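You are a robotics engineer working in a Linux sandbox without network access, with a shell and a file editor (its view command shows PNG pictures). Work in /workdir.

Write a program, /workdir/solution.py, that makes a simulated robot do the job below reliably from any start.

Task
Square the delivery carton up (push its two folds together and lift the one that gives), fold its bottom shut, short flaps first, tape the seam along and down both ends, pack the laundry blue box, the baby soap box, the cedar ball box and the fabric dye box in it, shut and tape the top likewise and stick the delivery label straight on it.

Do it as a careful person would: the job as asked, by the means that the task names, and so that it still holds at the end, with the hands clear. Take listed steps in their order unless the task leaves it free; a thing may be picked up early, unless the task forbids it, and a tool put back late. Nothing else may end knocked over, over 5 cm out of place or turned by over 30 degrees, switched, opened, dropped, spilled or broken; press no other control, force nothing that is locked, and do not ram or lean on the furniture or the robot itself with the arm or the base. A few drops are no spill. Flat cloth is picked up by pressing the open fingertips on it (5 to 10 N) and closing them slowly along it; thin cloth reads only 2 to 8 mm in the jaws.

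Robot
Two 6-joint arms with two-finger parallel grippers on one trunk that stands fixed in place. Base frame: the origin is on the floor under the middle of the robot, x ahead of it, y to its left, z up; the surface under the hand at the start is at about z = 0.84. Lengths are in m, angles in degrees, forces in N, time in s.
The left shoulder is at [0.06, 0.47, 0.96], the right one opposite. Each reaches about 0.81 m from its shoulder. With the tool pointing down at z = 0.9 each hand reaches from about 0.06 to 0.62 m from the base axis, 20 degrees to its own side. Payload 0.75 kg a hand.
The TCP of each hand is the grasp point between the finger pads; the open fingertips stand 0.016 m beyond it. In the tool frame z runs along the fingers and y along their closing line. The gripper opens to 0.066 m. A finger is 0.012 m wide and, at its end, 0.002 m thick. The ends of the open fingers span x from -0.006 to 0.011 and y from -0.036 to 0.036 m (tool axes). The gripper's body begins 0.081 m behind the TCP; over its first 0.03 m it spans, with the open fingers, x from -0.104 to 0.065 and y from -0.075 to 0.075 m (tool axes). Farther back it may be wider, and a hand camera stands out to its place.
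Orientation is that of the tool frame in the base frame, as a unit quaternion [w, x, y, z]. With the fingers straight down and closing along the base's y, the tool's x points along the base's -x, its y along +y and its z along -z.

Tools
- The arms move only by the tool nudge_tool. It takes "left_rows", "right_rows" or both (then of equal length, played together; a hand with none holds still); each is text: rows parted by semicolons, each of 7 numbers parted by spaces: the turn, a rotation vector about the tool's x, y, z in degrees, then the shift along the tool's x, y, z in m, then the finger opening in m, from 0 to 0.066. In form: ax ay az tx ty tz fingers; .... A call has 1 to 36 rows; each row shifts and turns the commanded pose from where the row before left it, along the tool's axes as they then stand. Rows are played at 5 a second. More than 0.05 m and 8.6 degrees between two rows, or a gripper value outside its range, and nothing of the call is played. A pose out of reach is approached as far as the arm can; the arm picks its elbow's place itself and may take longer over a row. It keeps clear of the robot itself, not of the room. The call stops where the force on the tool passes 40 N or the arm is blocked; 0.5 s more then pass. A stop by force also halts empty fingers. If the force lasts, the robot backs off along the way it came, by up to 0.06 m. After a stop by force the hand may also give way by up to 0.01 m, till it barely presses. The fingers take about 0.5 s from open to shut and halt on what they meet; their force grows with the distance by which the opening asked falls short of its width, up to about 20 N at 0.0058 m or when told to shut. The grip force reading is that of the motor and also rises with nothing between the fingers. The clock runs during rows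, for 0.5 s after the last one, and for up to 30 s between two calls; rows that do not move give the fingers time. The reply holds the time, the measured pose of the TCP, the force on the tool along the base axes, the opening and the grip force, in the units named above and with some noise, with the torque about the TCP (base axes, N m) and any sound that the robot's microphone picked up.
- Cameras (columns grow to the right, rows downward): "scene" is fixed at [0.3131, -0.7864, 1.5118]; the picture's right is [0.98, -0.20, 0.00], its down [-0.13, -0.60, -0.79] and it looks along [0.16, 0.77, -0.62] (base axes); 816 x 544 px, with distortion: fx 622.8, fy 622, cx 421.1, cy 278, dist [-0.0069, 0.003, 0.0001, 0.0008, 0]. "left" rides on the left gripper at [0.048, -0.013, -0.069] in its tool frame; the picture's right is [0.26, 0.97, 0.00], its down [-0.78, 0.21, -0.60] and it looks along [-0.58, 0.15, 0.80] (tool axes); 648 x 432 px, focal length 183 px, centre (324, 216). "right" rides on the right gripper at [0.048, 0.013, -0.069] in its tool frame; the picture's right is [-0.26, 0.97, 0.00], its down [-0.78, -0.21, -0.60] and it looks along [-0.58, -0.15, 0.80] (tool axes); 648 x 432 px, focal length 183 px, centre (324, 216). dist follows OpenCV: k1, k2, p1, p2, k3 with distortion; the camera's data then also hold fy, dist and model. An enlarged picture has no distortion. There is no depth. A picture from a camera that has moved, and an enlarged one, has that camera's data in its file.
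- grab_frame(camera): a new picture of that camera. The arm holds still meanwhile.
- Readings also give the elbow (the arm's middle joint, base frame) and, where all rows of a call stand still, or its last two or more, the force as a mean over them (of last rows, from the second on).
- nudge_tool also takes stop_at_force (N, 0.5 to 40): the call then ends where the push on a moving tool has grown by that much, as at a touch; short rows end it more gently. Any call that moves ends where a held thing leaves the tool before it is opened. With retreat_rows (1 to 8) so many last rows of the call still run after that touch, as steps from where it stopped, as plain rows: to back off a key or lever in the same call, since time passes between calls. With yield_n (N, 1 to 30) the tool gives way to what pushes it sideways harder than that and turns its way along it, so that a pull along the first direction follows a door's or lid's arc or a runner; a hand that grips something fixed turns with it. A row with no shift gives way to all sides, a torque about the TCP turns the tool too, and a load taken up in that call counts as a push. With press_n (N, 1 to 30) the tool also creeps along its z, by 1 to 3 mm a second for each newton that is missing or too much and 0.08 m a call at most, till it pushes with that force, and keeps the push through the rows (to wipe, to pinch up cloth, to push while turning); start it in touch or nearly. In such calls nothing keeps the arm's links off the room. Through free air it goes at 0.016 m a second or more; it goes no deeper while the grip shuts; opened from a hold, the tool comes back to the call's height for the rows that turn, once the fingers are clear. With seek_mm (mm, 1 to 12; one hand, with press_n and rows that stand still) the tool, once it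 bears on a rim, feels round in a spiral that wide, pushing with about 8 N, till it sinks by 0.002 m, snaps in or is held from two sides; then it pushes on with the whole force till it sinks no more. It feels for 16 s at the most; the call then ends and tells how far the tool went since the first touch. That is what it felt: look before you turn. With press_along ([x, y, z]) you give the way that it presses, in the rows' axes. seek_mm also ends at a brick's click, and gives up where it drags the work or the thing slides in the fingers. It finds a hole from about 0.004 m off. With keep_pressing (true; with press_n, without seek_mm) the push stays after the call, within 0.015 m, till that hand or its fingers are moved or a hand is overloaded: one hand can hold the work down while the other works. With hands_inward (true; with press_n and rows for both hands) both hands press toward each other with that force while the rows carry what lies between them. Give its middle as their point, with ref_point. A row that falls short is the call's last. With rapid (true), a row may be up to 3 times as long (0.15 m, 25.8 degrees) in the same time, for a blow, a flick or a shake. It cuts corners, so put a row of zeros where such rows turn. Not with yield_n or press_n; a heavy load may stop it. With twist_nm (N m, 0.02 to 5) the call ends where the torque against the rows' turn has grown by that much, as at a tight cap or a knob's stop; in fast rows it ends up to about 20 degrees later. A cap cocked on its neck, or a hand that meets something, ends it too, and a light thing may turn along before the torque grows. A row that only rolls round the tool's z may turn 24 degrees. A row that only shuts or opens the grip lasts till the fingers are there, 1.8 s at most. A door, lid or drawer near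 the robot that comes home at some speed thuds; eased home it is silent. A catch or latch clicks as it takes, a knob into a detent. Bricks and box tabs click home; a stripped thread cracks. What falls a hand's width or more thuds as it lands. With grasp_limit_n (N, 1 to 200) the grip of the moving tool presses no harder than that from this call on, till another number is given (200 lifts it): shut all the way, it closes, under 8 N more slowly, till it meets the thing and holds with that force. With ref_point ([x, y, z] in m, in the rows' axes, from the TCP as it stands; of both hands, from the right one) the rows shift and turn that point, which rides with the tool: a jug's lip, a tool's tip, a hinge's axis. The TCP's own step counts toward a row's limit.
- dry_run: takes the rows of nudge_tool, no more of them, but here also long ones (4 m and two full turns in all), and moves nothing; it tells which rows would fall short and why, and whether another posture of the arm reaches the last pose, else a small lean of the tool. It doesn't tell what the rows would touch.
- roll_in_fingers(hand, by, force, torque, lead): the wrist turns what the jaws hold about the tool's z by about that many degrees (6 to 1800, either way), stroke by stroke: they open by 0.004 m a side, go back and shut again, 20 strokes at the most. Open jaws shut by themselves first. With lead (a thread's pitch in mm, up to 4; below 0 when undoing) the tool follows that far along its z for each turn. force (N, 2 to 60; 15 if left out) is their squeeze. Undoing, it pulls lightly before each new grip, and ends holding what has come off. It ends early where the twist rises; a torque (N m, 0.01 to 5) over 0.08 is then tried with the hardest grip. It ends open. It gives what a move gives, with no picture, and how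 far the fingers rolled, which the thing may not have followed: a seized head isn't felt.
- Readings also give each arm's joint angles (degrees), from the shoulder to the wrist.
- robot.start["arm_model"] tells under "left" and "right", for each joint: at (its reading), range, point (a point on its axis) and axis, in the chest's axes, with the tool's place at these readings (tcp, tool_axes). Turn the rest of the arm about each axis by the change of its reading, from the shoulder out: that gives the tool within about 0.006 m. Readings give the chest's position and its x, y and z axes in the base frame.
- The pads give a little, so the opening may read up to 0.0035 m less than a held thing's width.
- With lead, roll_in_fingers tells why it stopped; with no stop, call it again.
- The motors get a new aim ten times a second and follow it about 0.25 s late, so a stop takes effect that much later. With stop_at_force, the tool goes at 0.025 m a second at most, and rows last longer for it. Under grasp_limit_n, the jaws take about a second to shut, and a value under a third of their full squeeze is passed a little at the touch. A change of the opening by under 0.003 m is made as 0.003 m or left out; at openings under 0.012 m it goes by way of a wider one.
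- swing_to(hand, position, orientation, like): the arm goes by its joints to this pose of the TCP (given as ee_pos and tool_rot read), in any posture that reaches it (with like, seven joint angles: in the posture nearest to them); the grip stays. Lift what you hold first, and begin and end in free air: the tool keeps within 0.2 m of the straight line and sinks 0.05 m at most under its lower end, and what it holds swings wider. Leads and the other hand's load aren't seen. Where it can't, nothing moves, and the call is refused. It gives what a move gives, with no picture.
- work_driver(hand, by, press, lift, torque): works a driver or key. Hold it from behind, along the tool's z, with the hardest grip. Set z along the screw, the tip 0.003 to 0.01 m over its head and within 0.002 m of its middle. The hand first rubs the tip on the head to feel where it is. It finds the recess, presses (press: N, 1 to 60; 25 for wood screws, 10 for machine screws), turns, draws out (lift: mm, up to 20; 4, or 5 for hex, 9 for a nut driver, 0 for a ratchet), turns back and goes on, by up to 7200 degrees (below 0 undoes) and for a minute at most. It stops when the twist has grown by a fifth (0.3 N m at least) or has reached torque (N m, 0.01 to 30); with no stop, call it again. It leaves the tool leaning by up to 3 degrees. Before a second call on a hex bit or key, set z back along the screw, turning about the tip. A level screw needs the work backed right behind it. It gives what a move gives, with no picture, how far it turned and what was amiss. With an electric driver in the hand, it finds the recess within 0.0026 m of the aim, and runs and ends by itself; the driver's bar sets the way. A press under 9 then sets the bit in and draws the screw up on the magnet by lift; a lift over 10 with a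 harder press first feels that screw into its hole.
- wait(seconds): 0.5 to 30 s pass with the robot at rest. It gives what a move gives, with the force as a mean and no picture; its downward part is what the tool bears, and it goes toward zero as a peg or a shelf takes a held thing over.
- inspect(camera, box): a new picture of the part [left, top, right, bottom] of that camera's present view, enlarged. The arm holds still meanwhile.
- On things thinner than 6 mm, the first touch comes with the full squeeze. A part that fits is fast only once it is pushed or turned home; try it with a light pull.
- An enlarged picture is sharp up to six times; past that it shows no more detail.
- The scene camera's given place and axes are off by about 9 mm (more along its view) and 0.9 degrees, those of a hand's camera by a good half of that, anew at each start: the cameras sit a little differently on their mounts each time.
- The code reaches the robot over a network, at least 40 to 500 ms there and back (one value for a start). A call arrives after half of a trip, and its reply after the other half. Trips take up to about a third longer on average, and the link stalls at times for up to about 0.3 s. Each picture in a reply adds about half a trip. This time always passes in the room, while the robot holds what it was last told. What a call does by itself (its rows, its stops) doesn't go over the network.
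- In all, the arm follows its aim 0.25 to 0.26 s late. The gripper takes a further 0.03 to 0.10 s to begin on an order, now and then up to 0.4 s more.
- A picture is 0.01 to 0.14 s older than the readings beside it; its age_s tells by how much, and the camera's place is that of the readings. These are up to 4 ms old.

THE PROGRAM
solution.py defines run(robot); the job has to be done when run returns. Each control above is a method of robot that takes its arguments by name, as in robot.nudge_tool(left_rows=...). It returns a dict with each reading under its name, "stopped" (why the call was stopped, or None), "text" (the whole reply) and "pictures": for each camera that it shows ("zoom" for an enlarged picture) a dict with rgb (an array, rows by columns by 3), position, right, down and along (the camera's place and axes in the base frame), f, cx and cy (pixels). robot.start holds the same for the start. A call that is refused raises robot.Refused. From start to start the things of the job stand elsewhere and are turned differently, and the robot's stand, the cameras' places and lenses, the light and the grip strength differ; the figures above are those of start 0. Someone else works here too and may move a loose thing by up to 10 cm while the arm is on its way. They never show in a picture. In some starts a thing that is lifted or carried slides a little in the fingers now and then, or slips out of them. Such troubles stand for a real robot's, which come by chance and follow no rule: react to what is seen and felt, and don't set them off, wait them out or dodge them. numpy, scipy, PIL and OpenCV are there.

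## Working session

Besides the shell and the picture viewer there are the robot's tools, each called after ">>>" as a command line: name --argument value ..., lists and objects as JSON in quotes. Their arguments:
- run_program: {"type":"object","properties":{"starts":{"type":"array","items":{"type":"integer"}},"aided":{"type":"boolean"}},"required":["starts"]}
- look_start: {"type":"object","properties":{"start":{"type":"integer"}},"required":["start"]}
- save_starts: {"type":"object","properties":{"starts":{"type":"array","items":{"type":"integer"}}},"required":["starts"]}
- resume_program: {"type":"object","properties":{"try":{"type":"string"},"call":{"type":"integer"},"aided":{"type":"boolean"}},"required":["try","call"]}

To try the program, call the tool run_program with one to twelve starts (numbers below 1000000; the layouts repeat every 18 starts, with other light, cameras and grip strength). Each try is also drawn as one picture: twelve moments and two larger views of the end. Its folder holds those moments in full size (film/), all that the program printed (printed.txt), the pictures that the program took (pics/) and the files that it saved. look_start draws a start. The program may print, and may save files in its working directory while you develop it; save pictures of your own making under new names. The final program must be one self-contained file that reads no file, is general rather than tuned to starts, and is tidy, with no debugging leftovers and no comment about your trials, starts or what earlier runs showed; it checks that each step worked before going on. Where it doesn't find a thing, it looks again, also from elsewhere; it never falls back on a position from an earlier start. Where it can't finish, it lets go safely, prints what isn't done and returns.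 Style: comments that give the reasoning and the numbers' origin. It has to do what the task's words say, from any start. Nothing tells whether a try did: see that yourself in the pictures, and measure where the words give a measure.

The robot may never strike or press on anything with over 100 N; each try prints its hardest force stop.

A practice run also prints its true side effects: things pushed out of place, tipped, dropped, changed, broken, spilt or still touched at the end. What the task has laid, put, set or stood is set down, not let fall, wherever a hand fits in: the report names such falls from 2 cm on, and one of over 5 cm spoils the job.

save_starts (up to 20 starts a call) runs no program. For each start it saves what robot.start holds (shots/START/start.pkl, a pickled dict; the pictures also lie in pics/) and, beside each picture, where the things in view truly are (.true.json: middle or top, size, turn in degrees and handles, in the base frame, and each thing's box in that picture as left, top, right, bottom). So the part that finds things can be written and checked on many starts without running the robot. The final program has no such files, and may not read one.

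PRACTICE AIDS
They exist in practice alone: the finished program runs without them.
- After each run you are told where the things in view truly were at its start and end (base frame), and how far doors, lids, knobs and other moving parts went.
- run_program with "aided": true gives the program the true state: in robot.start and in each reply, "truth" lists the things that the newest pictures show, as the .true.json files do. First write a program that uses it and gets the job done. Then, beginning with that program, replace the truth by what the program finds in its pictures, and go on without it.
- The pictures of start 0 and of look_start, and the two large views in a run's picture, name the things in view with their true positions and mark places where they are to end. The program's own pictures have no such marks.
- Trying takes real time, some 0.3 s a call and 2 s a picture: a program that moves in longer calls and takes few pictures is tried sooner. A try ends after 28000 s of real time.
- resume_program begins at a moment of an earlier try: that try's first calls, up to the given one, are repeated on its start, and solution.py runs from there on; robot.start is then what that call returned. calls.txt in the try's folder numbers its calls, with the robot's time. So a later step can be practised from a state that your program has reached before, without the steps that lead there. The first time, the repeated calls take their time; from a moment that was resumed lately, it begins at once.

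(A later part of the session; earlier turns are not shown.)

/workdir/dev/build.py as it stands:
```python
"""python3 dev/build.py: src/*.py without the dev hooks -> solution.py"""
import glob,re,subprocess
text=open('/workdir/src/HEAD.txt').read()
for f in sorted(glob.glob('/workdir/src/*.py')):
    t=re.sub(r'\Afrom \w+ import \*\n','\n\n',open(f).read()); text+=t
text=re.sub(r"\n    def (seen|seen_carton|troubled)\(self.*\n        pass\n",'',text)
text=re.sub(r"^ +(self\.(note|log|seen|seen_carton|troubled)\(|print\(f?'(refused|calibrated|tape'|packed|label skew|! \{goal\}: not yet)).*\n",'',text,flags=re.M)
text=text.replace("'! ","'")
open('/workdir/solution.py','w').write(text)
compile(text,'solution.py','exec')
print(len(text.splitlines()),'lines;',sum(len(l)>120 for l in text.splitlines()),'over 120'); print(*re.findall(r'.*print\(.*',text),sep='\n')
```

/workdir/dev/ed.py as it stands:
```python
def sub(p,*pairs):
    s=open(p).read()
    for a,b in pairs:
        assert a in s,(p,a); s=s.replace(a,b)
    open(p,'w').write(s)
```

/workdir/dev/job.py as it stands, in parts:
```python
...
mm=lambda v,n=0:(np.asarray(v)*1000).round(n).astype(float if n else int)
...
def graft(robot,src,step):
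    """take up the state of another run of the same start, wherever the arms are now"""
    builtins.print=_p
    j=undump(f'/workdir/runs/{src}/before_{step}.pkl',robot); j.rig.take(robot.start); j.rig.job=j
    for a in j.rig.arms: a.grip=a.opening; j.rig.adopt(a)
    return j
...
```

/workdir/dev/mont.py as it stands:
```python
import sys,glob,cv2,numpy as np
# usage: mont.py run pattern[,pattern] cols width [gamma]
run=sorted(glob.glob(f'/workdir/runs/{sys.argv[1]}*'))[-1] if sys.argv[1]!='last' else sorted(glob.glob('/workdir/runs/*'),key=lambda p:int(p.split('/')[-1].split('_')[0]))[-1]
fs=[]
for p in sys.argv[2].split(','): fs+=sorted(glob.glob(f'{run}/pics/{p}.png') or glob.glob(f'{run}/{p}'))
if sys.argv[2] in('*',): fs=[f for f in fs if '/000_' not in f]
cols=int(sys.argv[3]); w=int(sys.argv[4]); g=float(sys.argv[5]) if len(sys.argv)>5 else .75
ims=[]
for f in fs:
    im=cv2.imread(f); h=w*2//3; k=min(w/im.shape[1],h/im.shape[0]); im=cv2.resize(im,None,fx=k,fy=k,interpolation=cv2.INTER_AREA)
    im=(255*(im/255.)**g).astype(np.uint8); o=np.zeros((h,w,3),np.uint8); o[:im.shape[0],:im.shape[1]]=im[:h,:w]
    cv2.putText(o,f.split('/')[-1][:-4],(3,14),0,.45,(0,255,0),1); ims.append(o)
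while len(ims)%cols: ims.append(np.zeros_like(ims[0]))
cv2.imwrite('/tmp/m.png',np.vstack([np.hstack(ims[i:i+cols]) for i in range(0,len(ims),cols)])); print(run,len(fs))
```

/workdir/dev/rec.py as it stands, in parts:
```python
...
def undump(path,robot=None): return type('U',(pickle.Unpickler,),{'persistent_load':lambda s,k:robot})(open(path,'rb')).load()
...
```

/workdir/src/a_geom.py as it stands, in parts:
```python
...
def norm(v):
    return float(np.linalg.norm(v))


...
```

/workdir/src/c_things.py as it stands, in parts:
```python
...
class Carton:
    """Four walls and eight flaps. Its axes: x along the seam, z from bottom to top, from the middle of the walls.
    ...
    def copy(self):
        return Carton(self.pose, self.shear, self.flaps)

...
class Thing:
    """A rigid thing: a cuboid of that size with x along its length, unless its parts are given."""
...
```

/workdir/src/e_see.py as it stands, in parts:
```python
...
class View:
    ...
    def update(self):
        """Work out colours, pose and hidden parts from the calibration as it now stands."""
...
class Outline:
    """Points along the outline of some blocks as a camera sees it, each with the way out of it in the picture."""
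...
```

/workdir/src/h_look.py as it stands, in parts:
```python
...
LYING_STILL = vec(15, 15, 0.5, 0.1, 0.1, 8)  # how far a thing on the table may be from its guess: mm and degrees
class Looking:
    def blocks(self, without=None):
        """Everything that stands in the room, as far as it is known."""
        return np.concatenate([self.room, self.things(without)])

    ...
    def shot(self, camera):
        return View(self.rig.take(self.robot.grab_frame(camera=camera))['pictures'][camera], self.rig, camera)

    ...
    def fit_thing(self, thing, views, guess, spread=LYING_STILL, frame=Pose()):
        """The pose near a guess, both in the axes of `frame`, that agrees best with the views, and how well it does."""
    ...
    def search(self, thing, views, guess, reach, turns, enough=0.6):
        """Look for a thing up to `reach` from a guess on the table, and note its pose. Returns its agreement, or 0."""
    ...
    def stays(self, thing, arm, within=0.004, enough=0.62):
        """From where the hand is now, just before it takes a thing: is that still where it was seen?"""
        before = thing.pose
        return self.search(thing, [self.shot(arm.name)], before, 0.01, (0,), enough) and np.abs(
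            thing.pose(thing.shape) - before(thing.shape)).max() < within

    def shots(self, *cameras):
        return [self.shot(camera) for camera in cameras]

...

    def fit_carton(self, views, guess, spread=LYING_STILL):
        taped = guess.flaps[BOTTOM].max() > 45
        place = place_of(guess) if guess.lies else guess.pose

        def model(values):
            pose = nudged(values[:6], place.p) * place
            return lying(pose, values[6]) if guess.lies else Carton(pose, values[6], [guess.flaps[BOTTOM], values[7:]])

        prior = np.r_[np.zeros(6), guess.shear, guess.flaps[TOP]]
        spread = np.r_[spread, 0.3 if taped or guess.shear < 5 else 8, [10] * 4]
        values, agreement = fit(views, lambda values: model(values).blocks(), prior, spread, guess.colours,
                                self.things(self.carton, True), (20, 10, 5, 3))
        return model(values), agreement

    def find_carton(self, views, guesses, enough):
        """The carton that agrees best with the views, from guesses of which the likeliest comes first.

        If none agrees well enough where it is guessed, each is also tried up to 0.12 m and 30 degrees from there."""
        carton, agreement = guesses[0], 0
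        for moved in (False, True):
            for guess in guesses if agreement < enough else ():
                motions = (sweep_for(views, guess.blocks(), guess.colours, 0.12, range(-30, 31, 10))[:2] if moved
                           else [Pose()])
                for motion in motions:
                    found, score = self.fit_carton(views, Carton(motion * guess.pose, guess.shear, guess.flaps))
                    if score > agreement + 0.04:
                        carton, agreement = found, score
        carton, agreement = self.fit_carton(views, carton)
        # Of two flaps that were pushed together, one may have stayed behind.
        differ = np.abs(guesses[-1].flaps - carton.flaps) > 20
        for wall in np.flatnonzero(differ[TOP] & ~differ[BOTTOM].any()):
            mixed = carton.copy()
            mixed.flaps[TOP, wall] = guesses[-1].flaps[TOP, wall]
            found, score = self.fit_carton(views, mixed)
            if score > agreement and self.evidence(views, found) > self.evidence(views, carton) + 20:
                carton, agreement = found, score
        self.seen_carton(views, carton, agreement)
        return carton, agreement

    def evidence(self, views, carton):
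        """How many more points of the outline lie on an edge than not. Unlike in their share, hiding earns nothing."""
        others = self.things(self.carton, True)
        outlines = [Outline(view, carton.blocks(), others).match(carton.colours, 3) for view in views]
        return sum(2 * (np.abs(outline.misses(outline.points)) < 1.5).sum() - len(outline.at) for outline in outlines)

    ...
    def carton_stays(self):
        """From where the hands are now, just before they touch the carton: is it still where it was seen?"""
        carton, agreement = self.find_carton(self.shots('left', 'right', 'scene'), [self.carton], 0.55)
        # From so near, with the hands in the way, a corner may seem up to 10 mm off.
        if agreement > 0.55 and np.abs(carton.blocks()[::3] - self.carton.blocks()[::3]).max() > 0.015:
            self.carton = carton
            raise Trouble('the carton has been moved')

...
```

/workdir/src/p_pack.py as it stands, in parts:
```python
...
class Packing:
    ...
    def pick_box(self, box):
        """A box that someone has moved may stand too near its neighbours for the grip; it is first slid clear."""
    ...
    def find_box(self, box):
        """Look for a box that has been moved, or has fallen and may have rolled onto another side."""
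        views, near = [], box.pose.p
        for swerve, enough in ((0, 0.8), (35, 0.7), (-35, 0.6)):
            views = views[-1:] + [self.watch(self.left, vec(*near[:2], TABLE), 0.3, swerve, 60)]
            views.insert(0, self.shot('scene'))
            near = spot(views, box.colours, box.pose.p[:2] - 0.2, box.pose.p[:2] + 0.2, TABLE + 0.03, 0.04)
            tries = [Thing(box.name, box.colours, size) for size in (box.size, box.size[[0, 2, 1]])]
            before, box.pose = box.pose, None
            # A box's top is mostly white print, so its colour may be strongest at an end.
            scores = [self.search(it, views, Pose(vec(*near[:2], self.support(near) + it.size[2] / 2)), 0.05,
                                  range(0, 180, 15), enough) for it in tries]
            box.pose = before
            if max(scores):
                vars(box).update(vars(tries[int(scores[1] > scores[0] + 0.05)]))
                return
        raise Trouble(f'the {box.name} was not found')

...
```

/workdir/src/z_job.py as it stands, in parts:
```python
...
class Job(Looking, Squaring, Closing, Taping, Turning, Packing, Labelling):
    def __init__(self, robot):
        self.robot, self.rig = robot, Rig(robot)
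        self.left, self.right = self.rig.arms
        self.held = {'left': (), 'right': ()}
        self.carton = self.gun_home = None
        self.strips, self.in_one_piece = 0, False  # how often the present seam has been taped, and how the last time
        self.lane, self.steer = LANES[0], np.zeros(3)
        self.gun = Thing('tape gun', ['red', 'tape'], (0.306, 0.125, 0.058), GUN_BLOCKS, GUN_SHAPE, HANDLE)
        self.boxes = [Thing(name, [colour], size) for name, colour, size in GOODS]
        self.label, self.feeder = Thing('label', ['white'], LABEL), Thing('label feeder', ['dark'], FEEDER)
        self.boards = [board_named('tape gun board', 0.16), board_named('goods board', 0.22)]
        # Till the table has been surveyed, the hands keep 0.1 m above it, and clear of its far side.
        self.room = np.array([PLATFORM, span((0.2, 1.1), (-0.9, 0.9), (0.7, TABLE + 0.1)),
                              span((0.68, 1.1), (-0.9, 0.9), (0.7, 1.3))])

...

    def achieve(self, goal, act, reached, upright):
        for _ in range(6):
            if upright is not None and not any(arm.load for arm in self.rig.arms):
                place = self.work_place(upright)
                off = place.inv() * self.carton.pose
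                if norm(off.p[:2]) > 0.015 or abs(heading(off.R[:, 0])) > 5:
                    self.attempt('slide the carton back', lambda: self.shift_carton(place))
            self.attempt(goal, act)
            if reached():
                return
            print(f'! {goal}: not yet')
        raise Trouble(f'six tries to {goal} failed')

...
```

```bash
cd /workdir; grep -n "GOODS" -A4 src/c_things.py | head; cat > /tmp/t1.py <<'EOF'
import sys; sys.path.insert(0,'/workdir/dev')
from job import *
L='/workdir/runs/152_start4013/looks/'
j,views,thing,pose,P=undump(L+'004_cedar_ball_box.pkl')
print(thing.size,pose.p,P.p)
for n in ('006','009'):
    j2,v2,t2,p2,P2=undump(L+n+'_cedar_ball_box.pkl')
    it=j2.boxes[2]; vars(it).update(vars(Thing(thing.name,thing.colours,thing.size)))
    p,a=j2.fit_thing(it,v2,pose)
    print(n,a,mm(p.p-pose.p,1),np.abs(p(it.shape)-pose(it.shape)).max())
EOF
python3 /tmp/t1.py; python3 dev/mont.py 150_start4013 $(ls runs/150_start4013/pics | grep png | awk -F_ '$1>=486 && $1<=515' | sed 's/.png//' | head -12 | paste -sd,) 4 480; ls runs/150_start4013/pics | grep png | awk -F_ '$1>=480 && $1<=530' | paste -sd' '
```

```text
104:GOODS = (('laundry blue box', 'blue', (0.07, 0.042, 0.036)), ('baby soap box', 'pink', (0.08, 0.046, 0.034)),
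105-         ('cedar ball box', 'green', (0.074, 0.044, 0.038)), ('fabric dye box', 'purple', (0.066, 0.04, 0.032)))
106-
107-
108-class Thing:
[0.074 0.038 0.044] [0.348 0.204 0.873] [0.35  0.204 0.87 ]
006 0.4918032786885246 [ 0.8 -1.3 -0.1] 0.0015129544570844367
009 0.48333333333333334 [ 1.5 -1.3 -0. ] 0.0020724043705248607
/workdir/runs/150_start4013 11
480_left.png 482_right.png 483_scene.png 485_left.png 490_left.png 499_right.png 501_right.png 503_right.png 505_left.png 506_scene.png 508_left.png 510_right.png 511_scene.png 513_left.png 515_left.png 516_scene.png 518_left.png 520_left.png 521_scene.png 523_left.png 525_left.png 526_scene.png 528_left.png 530_left.png
```

```bash
cd /workdir; tail -30 runs/151_start4018/log.txt | cut -c1-170; sed -n 20,103p src/c_things.py; sed -n 85,112p src/m_close.py
```

```text
 File "<frozen runpy>", line 203, in _run_module_as_main

 File "<frozen runpy>", line 88, in _run_code


 File "solution.py", line 3, in run
 def run(robot): go(robot,'survey','pack4',src='', patience=3)
 ~~^^^^^^^^^^^^^^^^^^^^^^^^^^^^^^^^^^^^^^^^^^^

 File "/workdir/dev/job.py", line 83, in go
 try: j.survey() if name=='survey' else j.clear_away() if name=='end' else j.achieve(*j.steps()[STEPS.index(name)-1])
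 ~~~~~~~~~^^^^^^^^^^^^^^^^^^^^^^^^^^^^^^^^^

 File "/workdir/src/z_job.py", line 72, in achieve
 self.attempt(goal, act)
 ~~~~~~~~~~~~^^^^^^^^^^^

 File "/workdir/src/z_job.py", line 85, in attempt
 self.troubled()
 ~~~~~~~~~~~~~^^

 File "/workdir/dev/job.py", line 24, in troubled
 if s.troubles>s.patience: raise SystemError('enough')
 ^^^^^^^^^^^^^^^^^^^^^^^^^^^

SystemError: enough


    def __init__(self, pose, shear=2.0, flaps=None):
        self.pose, self.shear = pose, shear
        self.flaps = np.zeros((2, 4)) if flaps is None else np.array(flaps, float)

    def walls(self):
        """Per wall: the middle of its card, its direction, its outward normal and its length."""
        side = vec(-cosd(self.shear), sind(self.shear), 0) * WIDE
        corners = [LONG / 2 * X - side / 2, -LONG / 2 * X - side / 2, -LONG / 2 * X + side / 2, LONG / 2 * X + side / 2]
        for a, b in zip(corners, corners[1:] + corners[:1]):
            along = unit(b - a)
            out = vec(-along[1], along[0], 0)
            yield (a + b) / 2 + out * CARD / 2, along, out, norm(b - a)

    def blocks(self):
        """Per wall three blocks: the wall, its bottom flap and its top flap."""
        parts = []
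        for i, (middle, along, out, length) in enumerate(self.walls()):
            parts.append(block(middle, (length, CARD, 2 * HINGE[i % 2]), np.column_stack([along, out, Z])))
            for end, up in ((BOTTOM, -Z), (TOP, Z)):
                c, s = cosd(self.flaps[end, i]), sind(self.flaps[end, i])
                parts.append(block(middle + up * HINGE[i % 2] + (up * c - out * s) * FLAP / 2,
                                   (length - 2 * CARD, CARD, FLAP),
                                   np.column_stack([along, out * c + up * s, up * c - out * s])))
        return self.pose(np.array(parts))

    def flap(self, wall, angle):
        """The axes of an upper flap at that angle: along its crease, out to its edge, out of its outer face."""
        middle, along, out, _ = list(self.walls())[wall]
        c, s = cosd(angle), sind(angle)
        R = np.column_stack([along, Z * c - out * s, out * c + Z * s])
        return self.pose * Pose(middle + Z * HINGE[wall % 2], R)

    def copy(self):
        return Carton(self.pose, self.shear, self.flaps)

    def come_to_rest(self):
        """Stand level on the table again, after a hand has tipped it."""
        self.pose = Pose(self.pose.p, rot_z(self.seam))
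        self.pose += Z * (TABLE - self.blocks()[..., 2].min())

    def touch(self, wall, angle, along, radius, R, opening, face=1):
        """The tool's pose with the fingers just touching an upper flap, on its outer (1) or inner (-1) face."""
        flap = self.flap(wall, angle)
        pose = tip(flap((along, radius, 0)), R)
        points = (flap.inv() * pose)(finger_points(opening, 5))
        over = (np.abs(points[:, 0]) < (LONG, WIDE)[wall % 2] / 2 - CARD) & (np.abs(points[:, 1] - FLAP / 2) < FLAP / 2)
        return pose + flap.R[:, 2] * face * (CARD / 2 - (points[over, 2] * face).min())

    @property
    def lies(self):
        return abs(self.pose.R[2, 2]) < 0.5

    @property
    def seam(self):
        return heading(self.pose.R[:, 0])


LYING = np.column_stack([Y, Z, X])  # the lying carton's axes in those of its place


def lying(place, shear):
    """The carton lying on its long wall. `place` is the middle of that wall's underside; its x points to the top."""
    return Carton(place * Pose((0, -cosd(shear) * WIDE / 2, CARD + sind(shear) * WIDE / 2), LYING), shear)


def place_of(carton):
    return carton.pose * lying(Pose(), carton.shear).pose.inv()


# The tape gun's axes: x from the handle to the nose, y toward the roll, from the middle of its outline.
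ROLLER, ROLLER_RADIUS = vec(0.141, -0.0495, 0), 0.0125
ROLL, ROLL_RADIUS = vec(0.035, 0.0085, 0), 0.054
HANDLE, HANDLE_END = vec(-0.072, -0.0165, 0), vec(-0.153, -0.0165, 0)  # where it is held, and its rear end
GUN_BLOCKS = np.array([span((-0.153, -0.02), (-0.028, -0.005), (-0.015, 0.015)),
                       span((-0.019, 0.089), (-0.046, 0.063), (-0.03, 0.03)),
                       span((0.089, 0.154), (-0.062, -0.01), (-0.03, 0.03))])
# What shows red or orange of it: the handle, and the roll as a prism of 20 sides.
GUN_SHAPE = np.array([span((-0.153, -0.029), (-0.0275, -0.0055), (-0.015, 0.015))]
                     + [block(ROLL, (1.99 * ROLL_RADIUS, 0.315 * ROLL_RADIUS, 0.048), rot_z(angle))
                        for angle in range(0, 180, 18)])
BOARD = 0.011  # the boards' thickness
LABEL = vec(0.114, 0.076, 0.0004)
FEEDER = vec(0.118, 0.12, 0.075)
        if carton.flaps[TOP, [LEFT, RIGHT]].min() <= CREASED:
            return self.crease_short_flaps()
        along = self.long_flap_place(0)

        def push(start, end):
            rig.move({arm: [self.long_flap(arm, angle, along, 0) for angle in sweep(start, end)] for arm in rig.arms},
                     speed=0.06)

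        for arm, grip in ((right, OPEN), (left, 0)):
            self.travel(arm, self.long_flap(arm, -18, along) + 0.02 * Z, grip)
        self.carton_stays()
        rig.move({arm: self.long_flap(arm, -18, along) for arm in rig.arms})
        rig.settle(*rig.arms)
        push(-18, 36)
        # A long flap that meets a short one's edge stops at about 7 degrees, and the hand would push the carton away.
        jammed, carton.flaps[TOP, [FAR, NEAR]] = carton.copy(), 36
        seen, agreement = self.find_carton(self.shots('left', 'right', 'scene'), [carton, jammed], 0.55)
        if agreement > 0.55 and seen.flaps[TOP, [FAR, NEAR]].min() < 14:
            self.carton.flaps[TOP] = 15, 78, 15, 78
            raise Trouble('a short flap jams the long ones')
        push(42, 92)
        self.release_long_flaps({left: along, right: along})

    def release_long_flaps(self, along):
        carton, rig = self.carton, self.rig
        self.dwell()
        rig.move({arm: [self.long_flap(arm, angle, along[arm]) for angle in sweep(85, 30)] for arm in rig.arms},
                 speed=0.1)
```

```bash
cd /workdir; grep -n "== long" -A24 runs/151_start4018/log.txt | cut -c1-150; cat > /tmp/t2.py <<'EOF'
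import sys; sys.path.insert(0,'/workdir/dev')
from job import *
L='/workdir/runs/151_start4018/looks/'
j,views,c0,c,t=undump(L+'151_carton.pkl')
print(c0.shear,c.shear,t.shear,mm(c.pose.p-c0.pose.p),c.seam-c0.seam, np.abs(c.blocks()[::3]-c0.blocks()[::3]).max())
print('evid',j.evidence(views,c0),j.evidence(views,c),j.evidence(views,t))
for v in views:
    f,a=j.fit_carton([v],c0); print(v.camera,round(a,2),round(f.shear,1),mm(f.pose.p-c0.pose.p),round(f.seam-c0.seam,1))
f,a=j.fit_carton(views,c0); print(round(a,2),round(f.shear,1),mm(f.pose.p-c0.pose.p),round(f.seam-c0.seam,1),f.flaps[1].round())
f,a=j.fit_carton(views,t); print(round(a,2),round(f.shear,1),mm(f.pose.p-c0.pose.p),round(f.seam-c0.seam,1),f.flaps[1].round())
ims=[]
for v in views:
    im=np.clip(v.raw,0,255).astype(np.uint8).copy()
    for cc,col in((c0,(0,255,0)),(c,(255,0,0))):
        o=Outline(v,cc.blocks())
        for p in o.at: cv2.circle(im,tuple(np.round(p).astype(int)),1,col,-1)
    ims.append(cv2.resize(im,(648,432)))
cv2.imwrite('/tmp/m.png',np.hstack(ims)[...,::-1])
EOF
python3 /tmp/t2.py
```

```text
24:== long call 143 t=186 made 142
25-[151] see carton 0.71 [439 -184 966] s 117 sh 104 [0 91 -1 90] err [4.9 -13.5 -0.1] -0.1 11.0 [0 1 -1 -2]
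26-! fold the long bottom flaps: the carton has been moved
27- at call 151 carton_stays:279 < fold_long_flaps:95 < attempt:82
28-[159] see carton 0.78 [435 -171 967] s 117 sh 93 [0 92 -2 90] err [1.4 -0.1 0.4] -0.0 0.4 [0 2 -2 -2]
29-! fold the long bottom flaps: not yet
30-[167] see carton 0.70 [439 -185 966] s 117 sh 104 [0 90 -1 90] err [4.9 -14. -0.1] -0.0 11.3 [0 0 -1 -2]
31-! fold the long bottom flaps: the carton has been moved
32- at call 167 carton_stays:279 < fold_long_flaps:95 < attempt:82
33-[175] see carton 0.78 [435 -171 967] s 117 sh 93 [0 91 -2 90] err [1. -0. 0.4] -0.0 0.3 [0 1 -2 -2]
34-! fold the long bottom flaps: not yet
35-[183] see carton 0.72 [439 -185 966] s 117 sh 104 [0 90 -1 90] err [4.9 -14.3 -0.1] -0.0 11.5 [0 0 -1 -2]
36-! fold the long bottom flaps: the carton has been moved
37- at call 183 carton_stays:279 < fold_long_flaps:95 < attempt:82
38-[191] see carton 0.77 [435 -171 967] s 117 sh 93 [0 91 -2 90] err [1.2 0. 0.4] -0.0 0.4 [0 1 -2 -2]
39-! fold the long bottom flaps: not yet
40-[199] see carton 0.70 [438 -183 966] s 117 sh 103 [0 89 -1 89] err [4.7 -12.8 -0.2] -0.1 10.4 [0 -1 -1 -3]
41-! fold the long bottom flaps: the carton has been moved
42- at call 199 carton_stays:279 < fold_long_flaps:95 < attempt:82
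43-Traceback (most recent call last):
44-
45- File "/workdir/src/z_job.py", line 82, in attempt
46- act()
47- ~~~^^
48-
92.76602254599885 103.55498019114589 92.6 [  4 -13  -1] -0.22230188237058712 0.027307962946232167
evid 68 80 72
left 0.8 93.0 [-2 -2  0] 0.5
right 0.92 94.8 [ 1 -2  0] -0.5
scene 0.65 94.2 [ 0 -1  0] -0.3
0.69 97.5 [ 2 -6  0] -0.3 [ 1. 91. -0. 90.]
0.72 98.3 [ 2 -6 -1] -0.3 [ 1. 89. -1. 92.]
```

View /tmp/m.png

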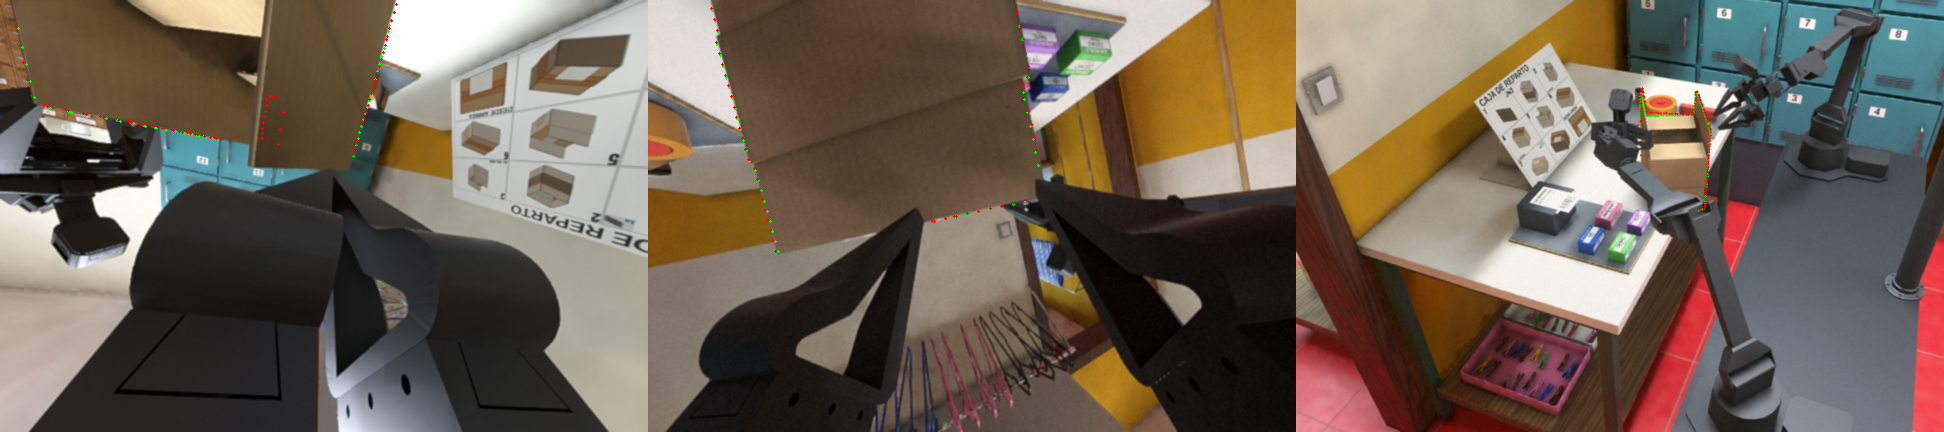

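```bash
cd /workdir; grep -n "fit_carton(\|find_carton(" src/*.py; cat > /tmp/e.py <<'EOF'
import sys; sys.path.insert(0,'/workdir/dev')
from ed import sub
sub('src/h_look.py',
("""        return self.search(thing, [self.shot(arm.name)], before, 0.01, (0,), enough) and np.abs(
            thing.pose(thing.shape) - before(thing.shape)).max() < within
""","""        found = self.search(thing, [self.shot(arm.name)], before, 0.01, (0,), enough)
        off = np.abs(thing.pose(thing.shape) - before(thing.shape)).max()
        return (found and off < within) or self.is_false_alarm(before)

    def is_false_alarm(self, place):
        \"\"\"A near view may mislead. By the third alarm about one place, far views have twice found the thing there.\"\"\"
        self.alarms.append(place.p)
        return sum(norm(point - place.p) < 0.006 for point in self.alarms) > 2
"""),
("""    def fit_carton(self, views, guess, spread=LYING_STILL):
        taped = guess.flaps[BOTTOM].max() > 45
""","""    def fit_carton(self, views, guess, spread=LYING_STILL, limp=True):
        limp = limp and guess.shear > 5 and guess.flaps[BOTTOM].max() < 45  # it may shear, unless flat or taped
"""),
("0.3 if taped or guess.shear < 5 else 8","8 if limp else 0.3"),
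("def find_carton(self, views, guesses, enough):","def find_carton(self, views, guesses, enough, limp=True):"),
("""                    found, score = self.fit_carton(views, Carton(motion * guess.pose, guess.shear, guess.flaps))
""","""                    shifted = Carton(motion * guess.pose, guess.shear, guess.flaps)
                    found, score = self.fit_carton(views, shifted, limp=limp)
"""),
("carton, agreement = self.fit_carton(views, carton)\n","carton, agreement = self.fit_carton(views, carton, limp=limp)\n"),
("self.fit_carton(views, mixed)","self.fit_carton(views, mixed, limp=limp)"),
("""        carton, agreement = self.find_carton(self.shots('left', 'right', 'scene'), [self.carton], 0.55)
        # From so near, with the hands in the way, a corner may seem up to 10 mm off.
        if agreement > 0.55 and np.abs(carton.blocks()[::3] - self.carton.blocks()[::3]).max() > 0.015:
""","""        # From so near, with the hands in the way, too few edges show to tell its shear; a corner may seem 10 mm off.
        carton, agreement = self.find_carton(self.shots('left', 'right', 'scene'), [self.carton], 0.55, limp=False)
        off = np.abs(carton.blocks()[::3] - self.carton.blocks()[::3]).max()
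        if agreement > 0.55 and off > 0.015 and not self.is_false_alarm(self.carton.pose):
"""))
sub('src/p_pack.py',
("""        views, near = [], box.pose.p
""","""        views, near = [self.shot('left')], box.pose.p  # only a near view tells surely on which side it lies
"""))
sub('src/z_job.py',
("""        self.carton = self.gun_home = None
""","""        self.carton = self.gun_home = None
        self.alarms = []  # where, in the present step, something seemed to have been moved
"""),
("""    def achieve(self, goal, act, reached, upright):
""","""    def achieve(self, goal, act, reached, upright):
        self.alarms = []
"""))
EOF
python3 /tmp/e.py; sed -n 20,45p src/l_square.py; sed -n 62,85p src/l_square.py; cat > /tmp/t3.py <<'EOF'
import sys,glob; sys.path.insert(0,'/workdir/dev')
from job import *
for f in sorted(glob.glob('/workdir/runs/151_start401*/looks/*_carton.pkl')):
    j,views,c0,c,t=undump(f)
    n=int(os.path.basename(f)[:3])
    if len(views)!=3 or not t: continue
    near=min(norm(v.pose.p-c0.pose.p) for v in views)
    if near>0.3: continue
    j.seen_carton=lambda *a:None
    o=[]
    for limp in (True,False):
        k,a=j.find_carton(views,[c0],0.55,limp); o+=['%.2f'%a,'%.1f'%(1000*np.abs(k.blocks()[::3]-c0.blocks()[::3]).max())]
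    print(f[-40:],'sh %.0f'%c0.shear,*o,'true %.1f'%(1000*np.abs(t.blocks()[::3]-c0.blocks()[::3]).max()))
EOF
python3 /tmp/t3.py
```

```text
src/h_look.py:199:    def fit_carton(self, views, guess, spread=LYING_STILL):
src/h_look.py:213:    def find_carton(self, views, guesses, enough):
src/h_look.py:223:                    found, score = self.fit_carton(views, Carton(motion * guess.pose, guess.shear, guess.flaps))
src/h_look.py:226:        carton, agreement = self.fit_carton(views, carton)
src/h_look.py:232:            found, score = self.fit_carton(views, mixed)
src/h_look.py:264:            carton, agreement = self.find_carton(views, [self.carton, *others], 0.72)
src/h_look.py:275:        carton, agreement = self.find_carton(self.shots('left', 'right', 'scene'), [self.carton], 0.55)
src/h_look.py:284:        carton, agreement = self.fit_carton(views, self.carton, HELD_DOWN)
src/l_square.py:92:            carton, agreement = self.fit_carton(views, lying(place + 0.012 * Z, 85), vec(5, 15, 3, 1, 1, 2))
src/m_close.py:101:        seen, agreement = self.find_carton(self.shots('left', 'right', 'scene'), [carton, jammed], 0.55)
        def lip(x, z):
            """The left tool with its foremost corner x beyond the lower flap's edge."""
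            return tip(place((x - HINGE[0] - FLAP + 0.006 * sind(slant), along, z)), place.R @ aim(slant, 42, 90))

        def fold(angle, radius=WIDE - 0.007, dip=None):
            """The right tool with its rear finger at the fold: alone, it fits between that and the tape gun's board."""
            R = place.R @ aim(90, dip or np.interp(angle, (0, 14, 45, 90), (79, 66, 62, 40)), 90)
            point = place((across, -LONG / 2 - radius * cosd(angle), 0.003 + radius * sind(angle)))
            return tip(point + R[:, 1] * OPEN / 2, R)

        for slant, along in ((-25, 0), (-35, 0), (-45, 0.01), (-55, 0.025), (-62, 0.042), (-62, 0.06)):
            if left.stretch(lip(0.01, 0)) < REACH:
                break
        gap = distances(place([(across, -LONG / 2 - WIDE, 0.005)]), self.boards[0].blocks()).min()
        beside = fold(reached, WIDE + np.clip(gap - 0.007, 0.003, 0.007))
        self.travel(right, beside + 0.05 * Z, OPEN)
        self.travel(left, lip(-0.01, 0.05), 0)
        self.carton_stays()
        rig.move({left: lip(-0.01, 0.012), right: beside + 0.016 * Z}, speed=0.06)
        rig.settle(left, right)
        # The lip is only 3.5 mm high, so the left fingers feel for the table first.
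        rig.move({left: left.pressing(lip(-0.01, 0), -3 * Z), right: beside}, speed=0.03)
        table = left.pose.ahead(TIP).p[2] - TABLE
        self.note(f'felt {table:.4f} {slant} gap {gap:.3f}')
        rig.move({left: lip(-0.01, table + 0.007)}, speed=0.03)
        rig.settle(left, within=0.002)

    def stand_tube(self, goal):
        """The right jaws reach into the tube and take its upper wall behind the flap's crease. They push it square,
        and stand it on its top flaps at `goal`, with the wall that they hold toward the robot."""
        rig, right = self.rig, self.right
        place, shear = place_of(self.carton), self.carton.shear
        grip = tip(vec(0, WIDE / 2 + CARD / 2, 0.009 - HINGE[0]), EYE)

        def at(angle):
            carton = lying(place, angle)
            return carton.pose * (grip + vec(-cosd(angle), sind(angle) - 1, 0) * WIDE / 2)

        self.travel(right, at(shear).ahead(-0.11), 0.04, like=vec(85, 15, 125, -95, 87, -127))
        self.carton_stays()
        rig.move({right: at(shear).ahead(-0.05)})
        rig.settle(right)
        rig.move({right: [at(shear), 0.0]}, speed=0.08, hold=2)
        if not 0.001 < right.opening < 0.006:
            raise Trouble('the wall is not between the jaws')
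        # Bent to their stop at 135 degrees, the corners come to rest square. The table's friction holds the lower wall.
        for shift, press in ((-0.035, 5), (0, 8), (0, 8)):
            if shear > 86:
                break
            place = place + shift * Y
/runs/151_start4013/looks/067_carton.pkl sh 2 0.97 0.8 0.97 0.8 true 0.3
/runs/151_start4013/looks/096_carton.pkl sh 88 0.88 1.1 0.87 1.1 true 0.5
/runs/151_start4013/looks/115_carton.pkl sh 92 0.89 1.3 0.91 1.0 true 1.1
/runs/151_start4013/looks/149_carton.pkl sh 92 0.76 1.5 0.75 1.4 true 0.8
/runs/151_start4013/looks/155_carton.pkl sh 92 0.69 22.1 0.71 3.1 true 3.1
/runs/151_start4013/looks/196_carton.pkl sh 93 0.87 3.2 0.88 1.7 true 1.3
/runs/151_start4013/looks/321_carton.pkl sh 93 0.88 0.8 0.86 0.7 true 0.9
/runs/151_start4013/looks/353_carton.pkl sh 90 0.85 1.1 0.85 1.1 true 4.9
/runs/151_start4013/looks/411_carton.pkl sh 88 0.89 1.3 0.89 1.3 true 1.4
/runs/151_start4013/looks/486_carton.pkl sh 87 0.83 0.6 0.83 0.6 true 1.1
/runs/151_start4013/looks/545_carton.pkl sh 87 0.89 1.8 0.89 1.8 true 1.0
/runs/151_start4013/looks/607_carton.pkl sh 87 0.89 1.8 0.89 1.8 true 1.0
/runs/151_start4018/looks/064_carton.pkl sh 2 0.93 0.5 0.93 0.5 true 0.3
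/runs/151_start4018/looks/093_carton.pkl sh 88 0.94 0.6 0.95 0.5 true 0.7
/runs/151_start4018/looks/116_carton.pkl sh 91 0.74 1.9 0.77 2.5 true 1.2
/runs/151_start4018/looks/151_carton.pkl sh 93 0.71 27.3 0.73 0.7 true 1.3
/runs/151_start4018/looks/167_carton.pkl sh 93 0.70 27.6 0.72 0.6 true 1.7
/runs/151_start4018/looks/183_carton.pkl sh 93 0.72 28.3 0.72 0.6 true 1.3
/runs/151_start4018/looks/199_carton.pkl sh 93 0.70 25.5 0.73 0.7 true 1.5
```

```bash
cd /workdir; cat > solution.py <<'EOF'
import sys; sys.path.insert(0,'/workdir/dev')  #base 463
from job import *
def run(robot):
    j=graft(robot,'151_start4013','pack3'); j.verbose=True; j.patience=1; j.alarms=[]
    b=j.boxes[2]
    try:
        j.find_box(b); print(b.size)
        p=b.pose; vars(b).update(vars(Thing(b.name,b.colours,b.size[[0,2,1]]))); b.pose=p+0.003*Z; print('forced',b.size)
        j.pick_box(b); print(b.size)
    except Trouble as e: print('TROUBLE',e)
EOF
```

```text
(no output)
```

>>> resume_program --try "150_start4013" --call 463 --aided true

```text
start 4013: the program ran to its end; ended at 755 s after 19 calls; force stops 0; side effects: pc cedar is still touched; picture: runs/153_start4013/film.png
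truly, at the start (base frame, m): delivery carton middle [0.445, -0.115, 0.842], turned -90.0 degrees; laundry blue box middle [0.435, 0.2, 0.869], turned -90.0 degrees; delivery carton inside top [0.4, -0.115, 0.918], turned -90.0 degrees; baby soap box middle [0.435, 0.09, 0.868], turned -90.0 degrees; cedar ball box middle [0.35, 0.2, 0.87], turned -90.0 degrees; fabric dye box middle [0.35, 0.09, 0.867], turned -90.0 degrees; delivery label middle [0.56, 0.145, 0.926], turned -90.0 degrees; delivery carton front bottom flap middle [0.356, -0.115, 0.842], turned to 0.0 degrees (shut 90.0, open 0.0); delivery carton back bottom flap middle [0.356, -0.265, 0.851], turned to 0.0 degrees (shut 90.0, open 0.0); delivery carton left bottom flap middle [0.36, -0.08, 0.848], turned to 0.0 degrees (shut 90.0, open 0.0); delivery carton back wall middle [0.445, -0.265, 0.851], turned to 178.0 degrees (shut 90.0, open 0.0); delivery carton left wall middle [0.445, -0.08, 0.848], turned to 2.0 degrees (shut 90.0, open 0.0); delivery carton front top flap middle [0.534, -0.115, 0.842], turned to 0.0 degrees (shut 90.0, open 0.0); delivery carton left top flap middle [0.53, -0.08, 0.848], turned to 0.0 degrees (shut 90.0, open 0.0); delivery carton back top flap middle [0.534, -0.265, 0.851], turned to 0.0 degrees (shut 90.0, open 0.0); red tape gun middle [0.475, -0.49, 0.88], turned -2.0 degrees
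truly, at the end (base frame, m): delivery carton middle [0.285, -0.163, 0.892], turned 133.0 degrees; laundry blue box middle [0.333, -0.062, 0.865], turned -47.0 degrees; delivery carton inside top [0.34, -0.11, 0.848], turned 133.0 degrees; baby soap box middle [0.396, -0.127, 0.864], turned 137.0 degrees; cedar ball box middle [0.351, 0.205, 0.94], turned -91.0 degrees; fabric dye box middle [0.35, 0.09, 0.867], turned -90.0 degrees; delivery label middle [0.56, 0.145, 0.926], turned -90.0 degrees; goods board middle [0.48, 0.145, 0.845], turned -90.0 degrees; label feeder middle [0.586, 0.145, 0.888], turned -90.0 degrees; delivery carton front top flap middle [0.267, -0.18, 0.972], turned to -39.7 degrees (shut 90.0, open 0.0); delivery carton right top flap middle [0.262, -0.028, 0.977], turned to 0.8 degrees (shut 90.0, open 0.0); delivery carton back top flap middle [0.408, -0.04, 0.975], turned to -33.1 degrees (shut 90.0, open 0.0); delivery carton right wall middle [0.262, -0.027, 0.892], turned to 88.1 degrees (shut 90.0, open 0.0); delivery carton back wall middle [0.393, -0.054, 0.892], turned to 91.9 degrees (shut 90.0, open 0.0); delivery carton right bottom flap middle [0.289, -0.054, 0.846], turned to 89.9 degrees (shut 90.0, open 0.0); delivery carton left top flap middle [0.415, -0.189, 0.977], turned to 1.3 degrees (shut 90.0, open 0.0)
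truly, parts that move: delivery carton front bottom flap turns from 90 (shut) to 0 (open) degrees: 0 at the start, 0 to 0 on the way, 0 at the end; delivery carton back bottom flap turns from 90 (shut) to 0 (open) degrees: 0 at the start, 0 to 90 on the way, 90 at the end; delivery carton left bottom flap turns from 90 (shut) to 0 (open) degrees: 0 at the start, 0 to 0 on the way, 0 at the end; delivery carton back wall turns from 90 (shut) to 0 (open) degrees: 178 at the start, 91.9 to 178 on the way, 91.9 at the end; delivery carton left wall turns from 90 (shut) to 0 (open) degrees: 2 at the start, 2 to 2 on the way, 2 at the end; delivery carton front top flap turns from 90 (shut) to 0 (open) degrees: 0 at the start, -39.7 to 0 on the way, -39.7 at the end; delivery carton left top flap turns from 90 (shut) to 0 (open) degrees: 0 at the start, 0 to 1.3 on the way, 1.3 at the end; delivery carton back top flap turns from 90 (shut) to 0 (open) degrees: 0 at the start, -33.1 to 0 on the way, -33.1 at the end
```

```bash
cd /workdir; cat runs/153_start4013/log.txt; cat dev/chk.py
```

```text
[5] see cedar 0.89 err [-0.1 -1. -0.2] yaw 0.1
[5] see cedar 0.81 err [-1.4 0.3 2.8] yaw -2.1
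[0.074 0.044 0.038]
forced [0.074 0.038 0.044]
[7] see cedar 0.49 err [2.6 -1.2 2.8] yaw 0.1
[11] see cedar 0.78 err [1.2 -1.1 2.8] yaw 0.0
[11] see cedar 0.95 err [0.3 -1.2 -0.3] yaw 0.1
[13] see cedar 1.00 err [0.3 -1.2 -0.3] yaw 0.1
[17] see cedar 1.00 err [0.3 -1.3 -0.3] yaw 0.0
[0.074 0.044 0.038]
"""python3 dev/chk.py RUN...: per unaided try one row: bottom tape (left cam, right cam), packed, top tape (left, right), label -> /tmp/m.png"""
import sys,glob,json,cv2,numpy as np,re,math
W,H=260,190
def crop(f,zoom=1.0,at=None):
    im=cv2.imread(f); j=json.load(open(f[:-3]+'json'))
    # centre on the card-coloured blob nearest to the middle of the free part
    hsv=cv2.cvtColor(cv2.GaussianBlur(im,(0,0),2),cv2.COLOR_BGR2HSV)
    cx,cy=at or (324+(-35 if 'left' in f else 35),120)
    w,h=int(W*zoom),int(H*zoom); x=int(np.clip(cx-w/2,0,im.shape[1]-w)); y=int(np.clip(cy-h/2,0,im.shape[0]-h))
    o=cv2.resize(im[y:y+h,x:x+w],(W,H),interpolation=cv2.INTER_CUBIC); o=(255*(o/255.)**.8).astype(np.uint8)
    cv2.putText(o,f.split('/')[-1][:-4],(3,H-5),0,.4,(0,255,0),1); return o
rows=[]
for d in sorted(sum([glob.glob(f'/workdir/runs/{a}*') for a in sys.argv[1:]],[])):
    calls=[l.split() for l in open(d+'/calls.txt')]; grabs=[int(c[0]) for c in calls if c[3]=='grab_frame']; waits=[int(c[0]) for c in calls if c[3]=='wait']
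    pics=[f for f in sorted(glob.glob(d+'/pics/*.png'),key=lambda f:int(f.split('/')[-1].split('_')[0])) if not f.split('/')[-1].startswith('000')]
    cam=[f.split('_')[-1][:-4] for f in pics]; J=[json.load(open(f[:-3]+'json')) for f in pics]
    def hd(j): a=j['along']; return math.degrees(math.atan2(a[1],a[0])),math.degrees(math.asin(-a[2]))
    T=[k for k in range(6,len(pics)) if cam[k-6:k+1]==['left','right','scene']*2+['right'] and grabs[k-1]-grabs[k-4]==3 and J[k]['position'][1]<-.25 and J[k]['position'][0]>.3]
    bot=[k for k in T if J[k]['position'][2]>0 and grabs[k]<waits[-3]]; top=[k for k in T if grabs[k]>waits[-1]]
    row=[]
    z=np.zeros((H,W,3),np.uint8)
    row+=[crop(pics[bot[-1]-3],.7),crop(pics[bot[-1]],.8)] if bot else [z,z]
    k=max(k for k in range(len(pics)) if grabs[k]<waits[-2] and cam[k]=='right' and cam[k+1]=='left' and cam[k-1]!='left') if len(waits)>3 else None
    ks=[k for k in range(len(pics)-1) if grabs[k]<waits[-2] and cam[k]=='right' and cam[k-1]=='left' and cam[k-2]=='right' and cam[k+1]!='scene']
    row+=[crop(pics[ks[-1]],1.5,(350,140))] if ks else [z]
    row+=[crop(pics[top[-1]-3],.7),crop(pics[top[-1]],.8)] if top else [z,z]
    row+=[crop(pics[-1],.7)]
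    cv2.putText(row[0],d.split('start')[-1],(3,14),0,.5,(0,255,255),1); rows.append(np.hstack(row))
    print(d[14:],len(bot),len(top),open(d+'/printed.txt').read().strip().replace('\n',' | '))
cv2.imwrite('/tmp/m.png',np.vstack(rows))
```

```bash
cd /workdir; python3 dev/build.py && python3 dev/lint.py; wc -l solution.py; cp solution.py dev/state/cand_154.py
```

```text
2683 lines; 0 over 120
            print('Even after three strips, the tape does not show everywhere.')
            print(f'{goal}: {trouble}')
                print(f'get clear: {trouble}')
            print(f'Not everything is back in its place, because {trouble}.')
        print(f'Stopped, because {trouble}. Not done: {", ".join(step[0] for step in steps)}.')
        print(f'The arms are not folded up, because {trouble}.')
2683 solution.py
```

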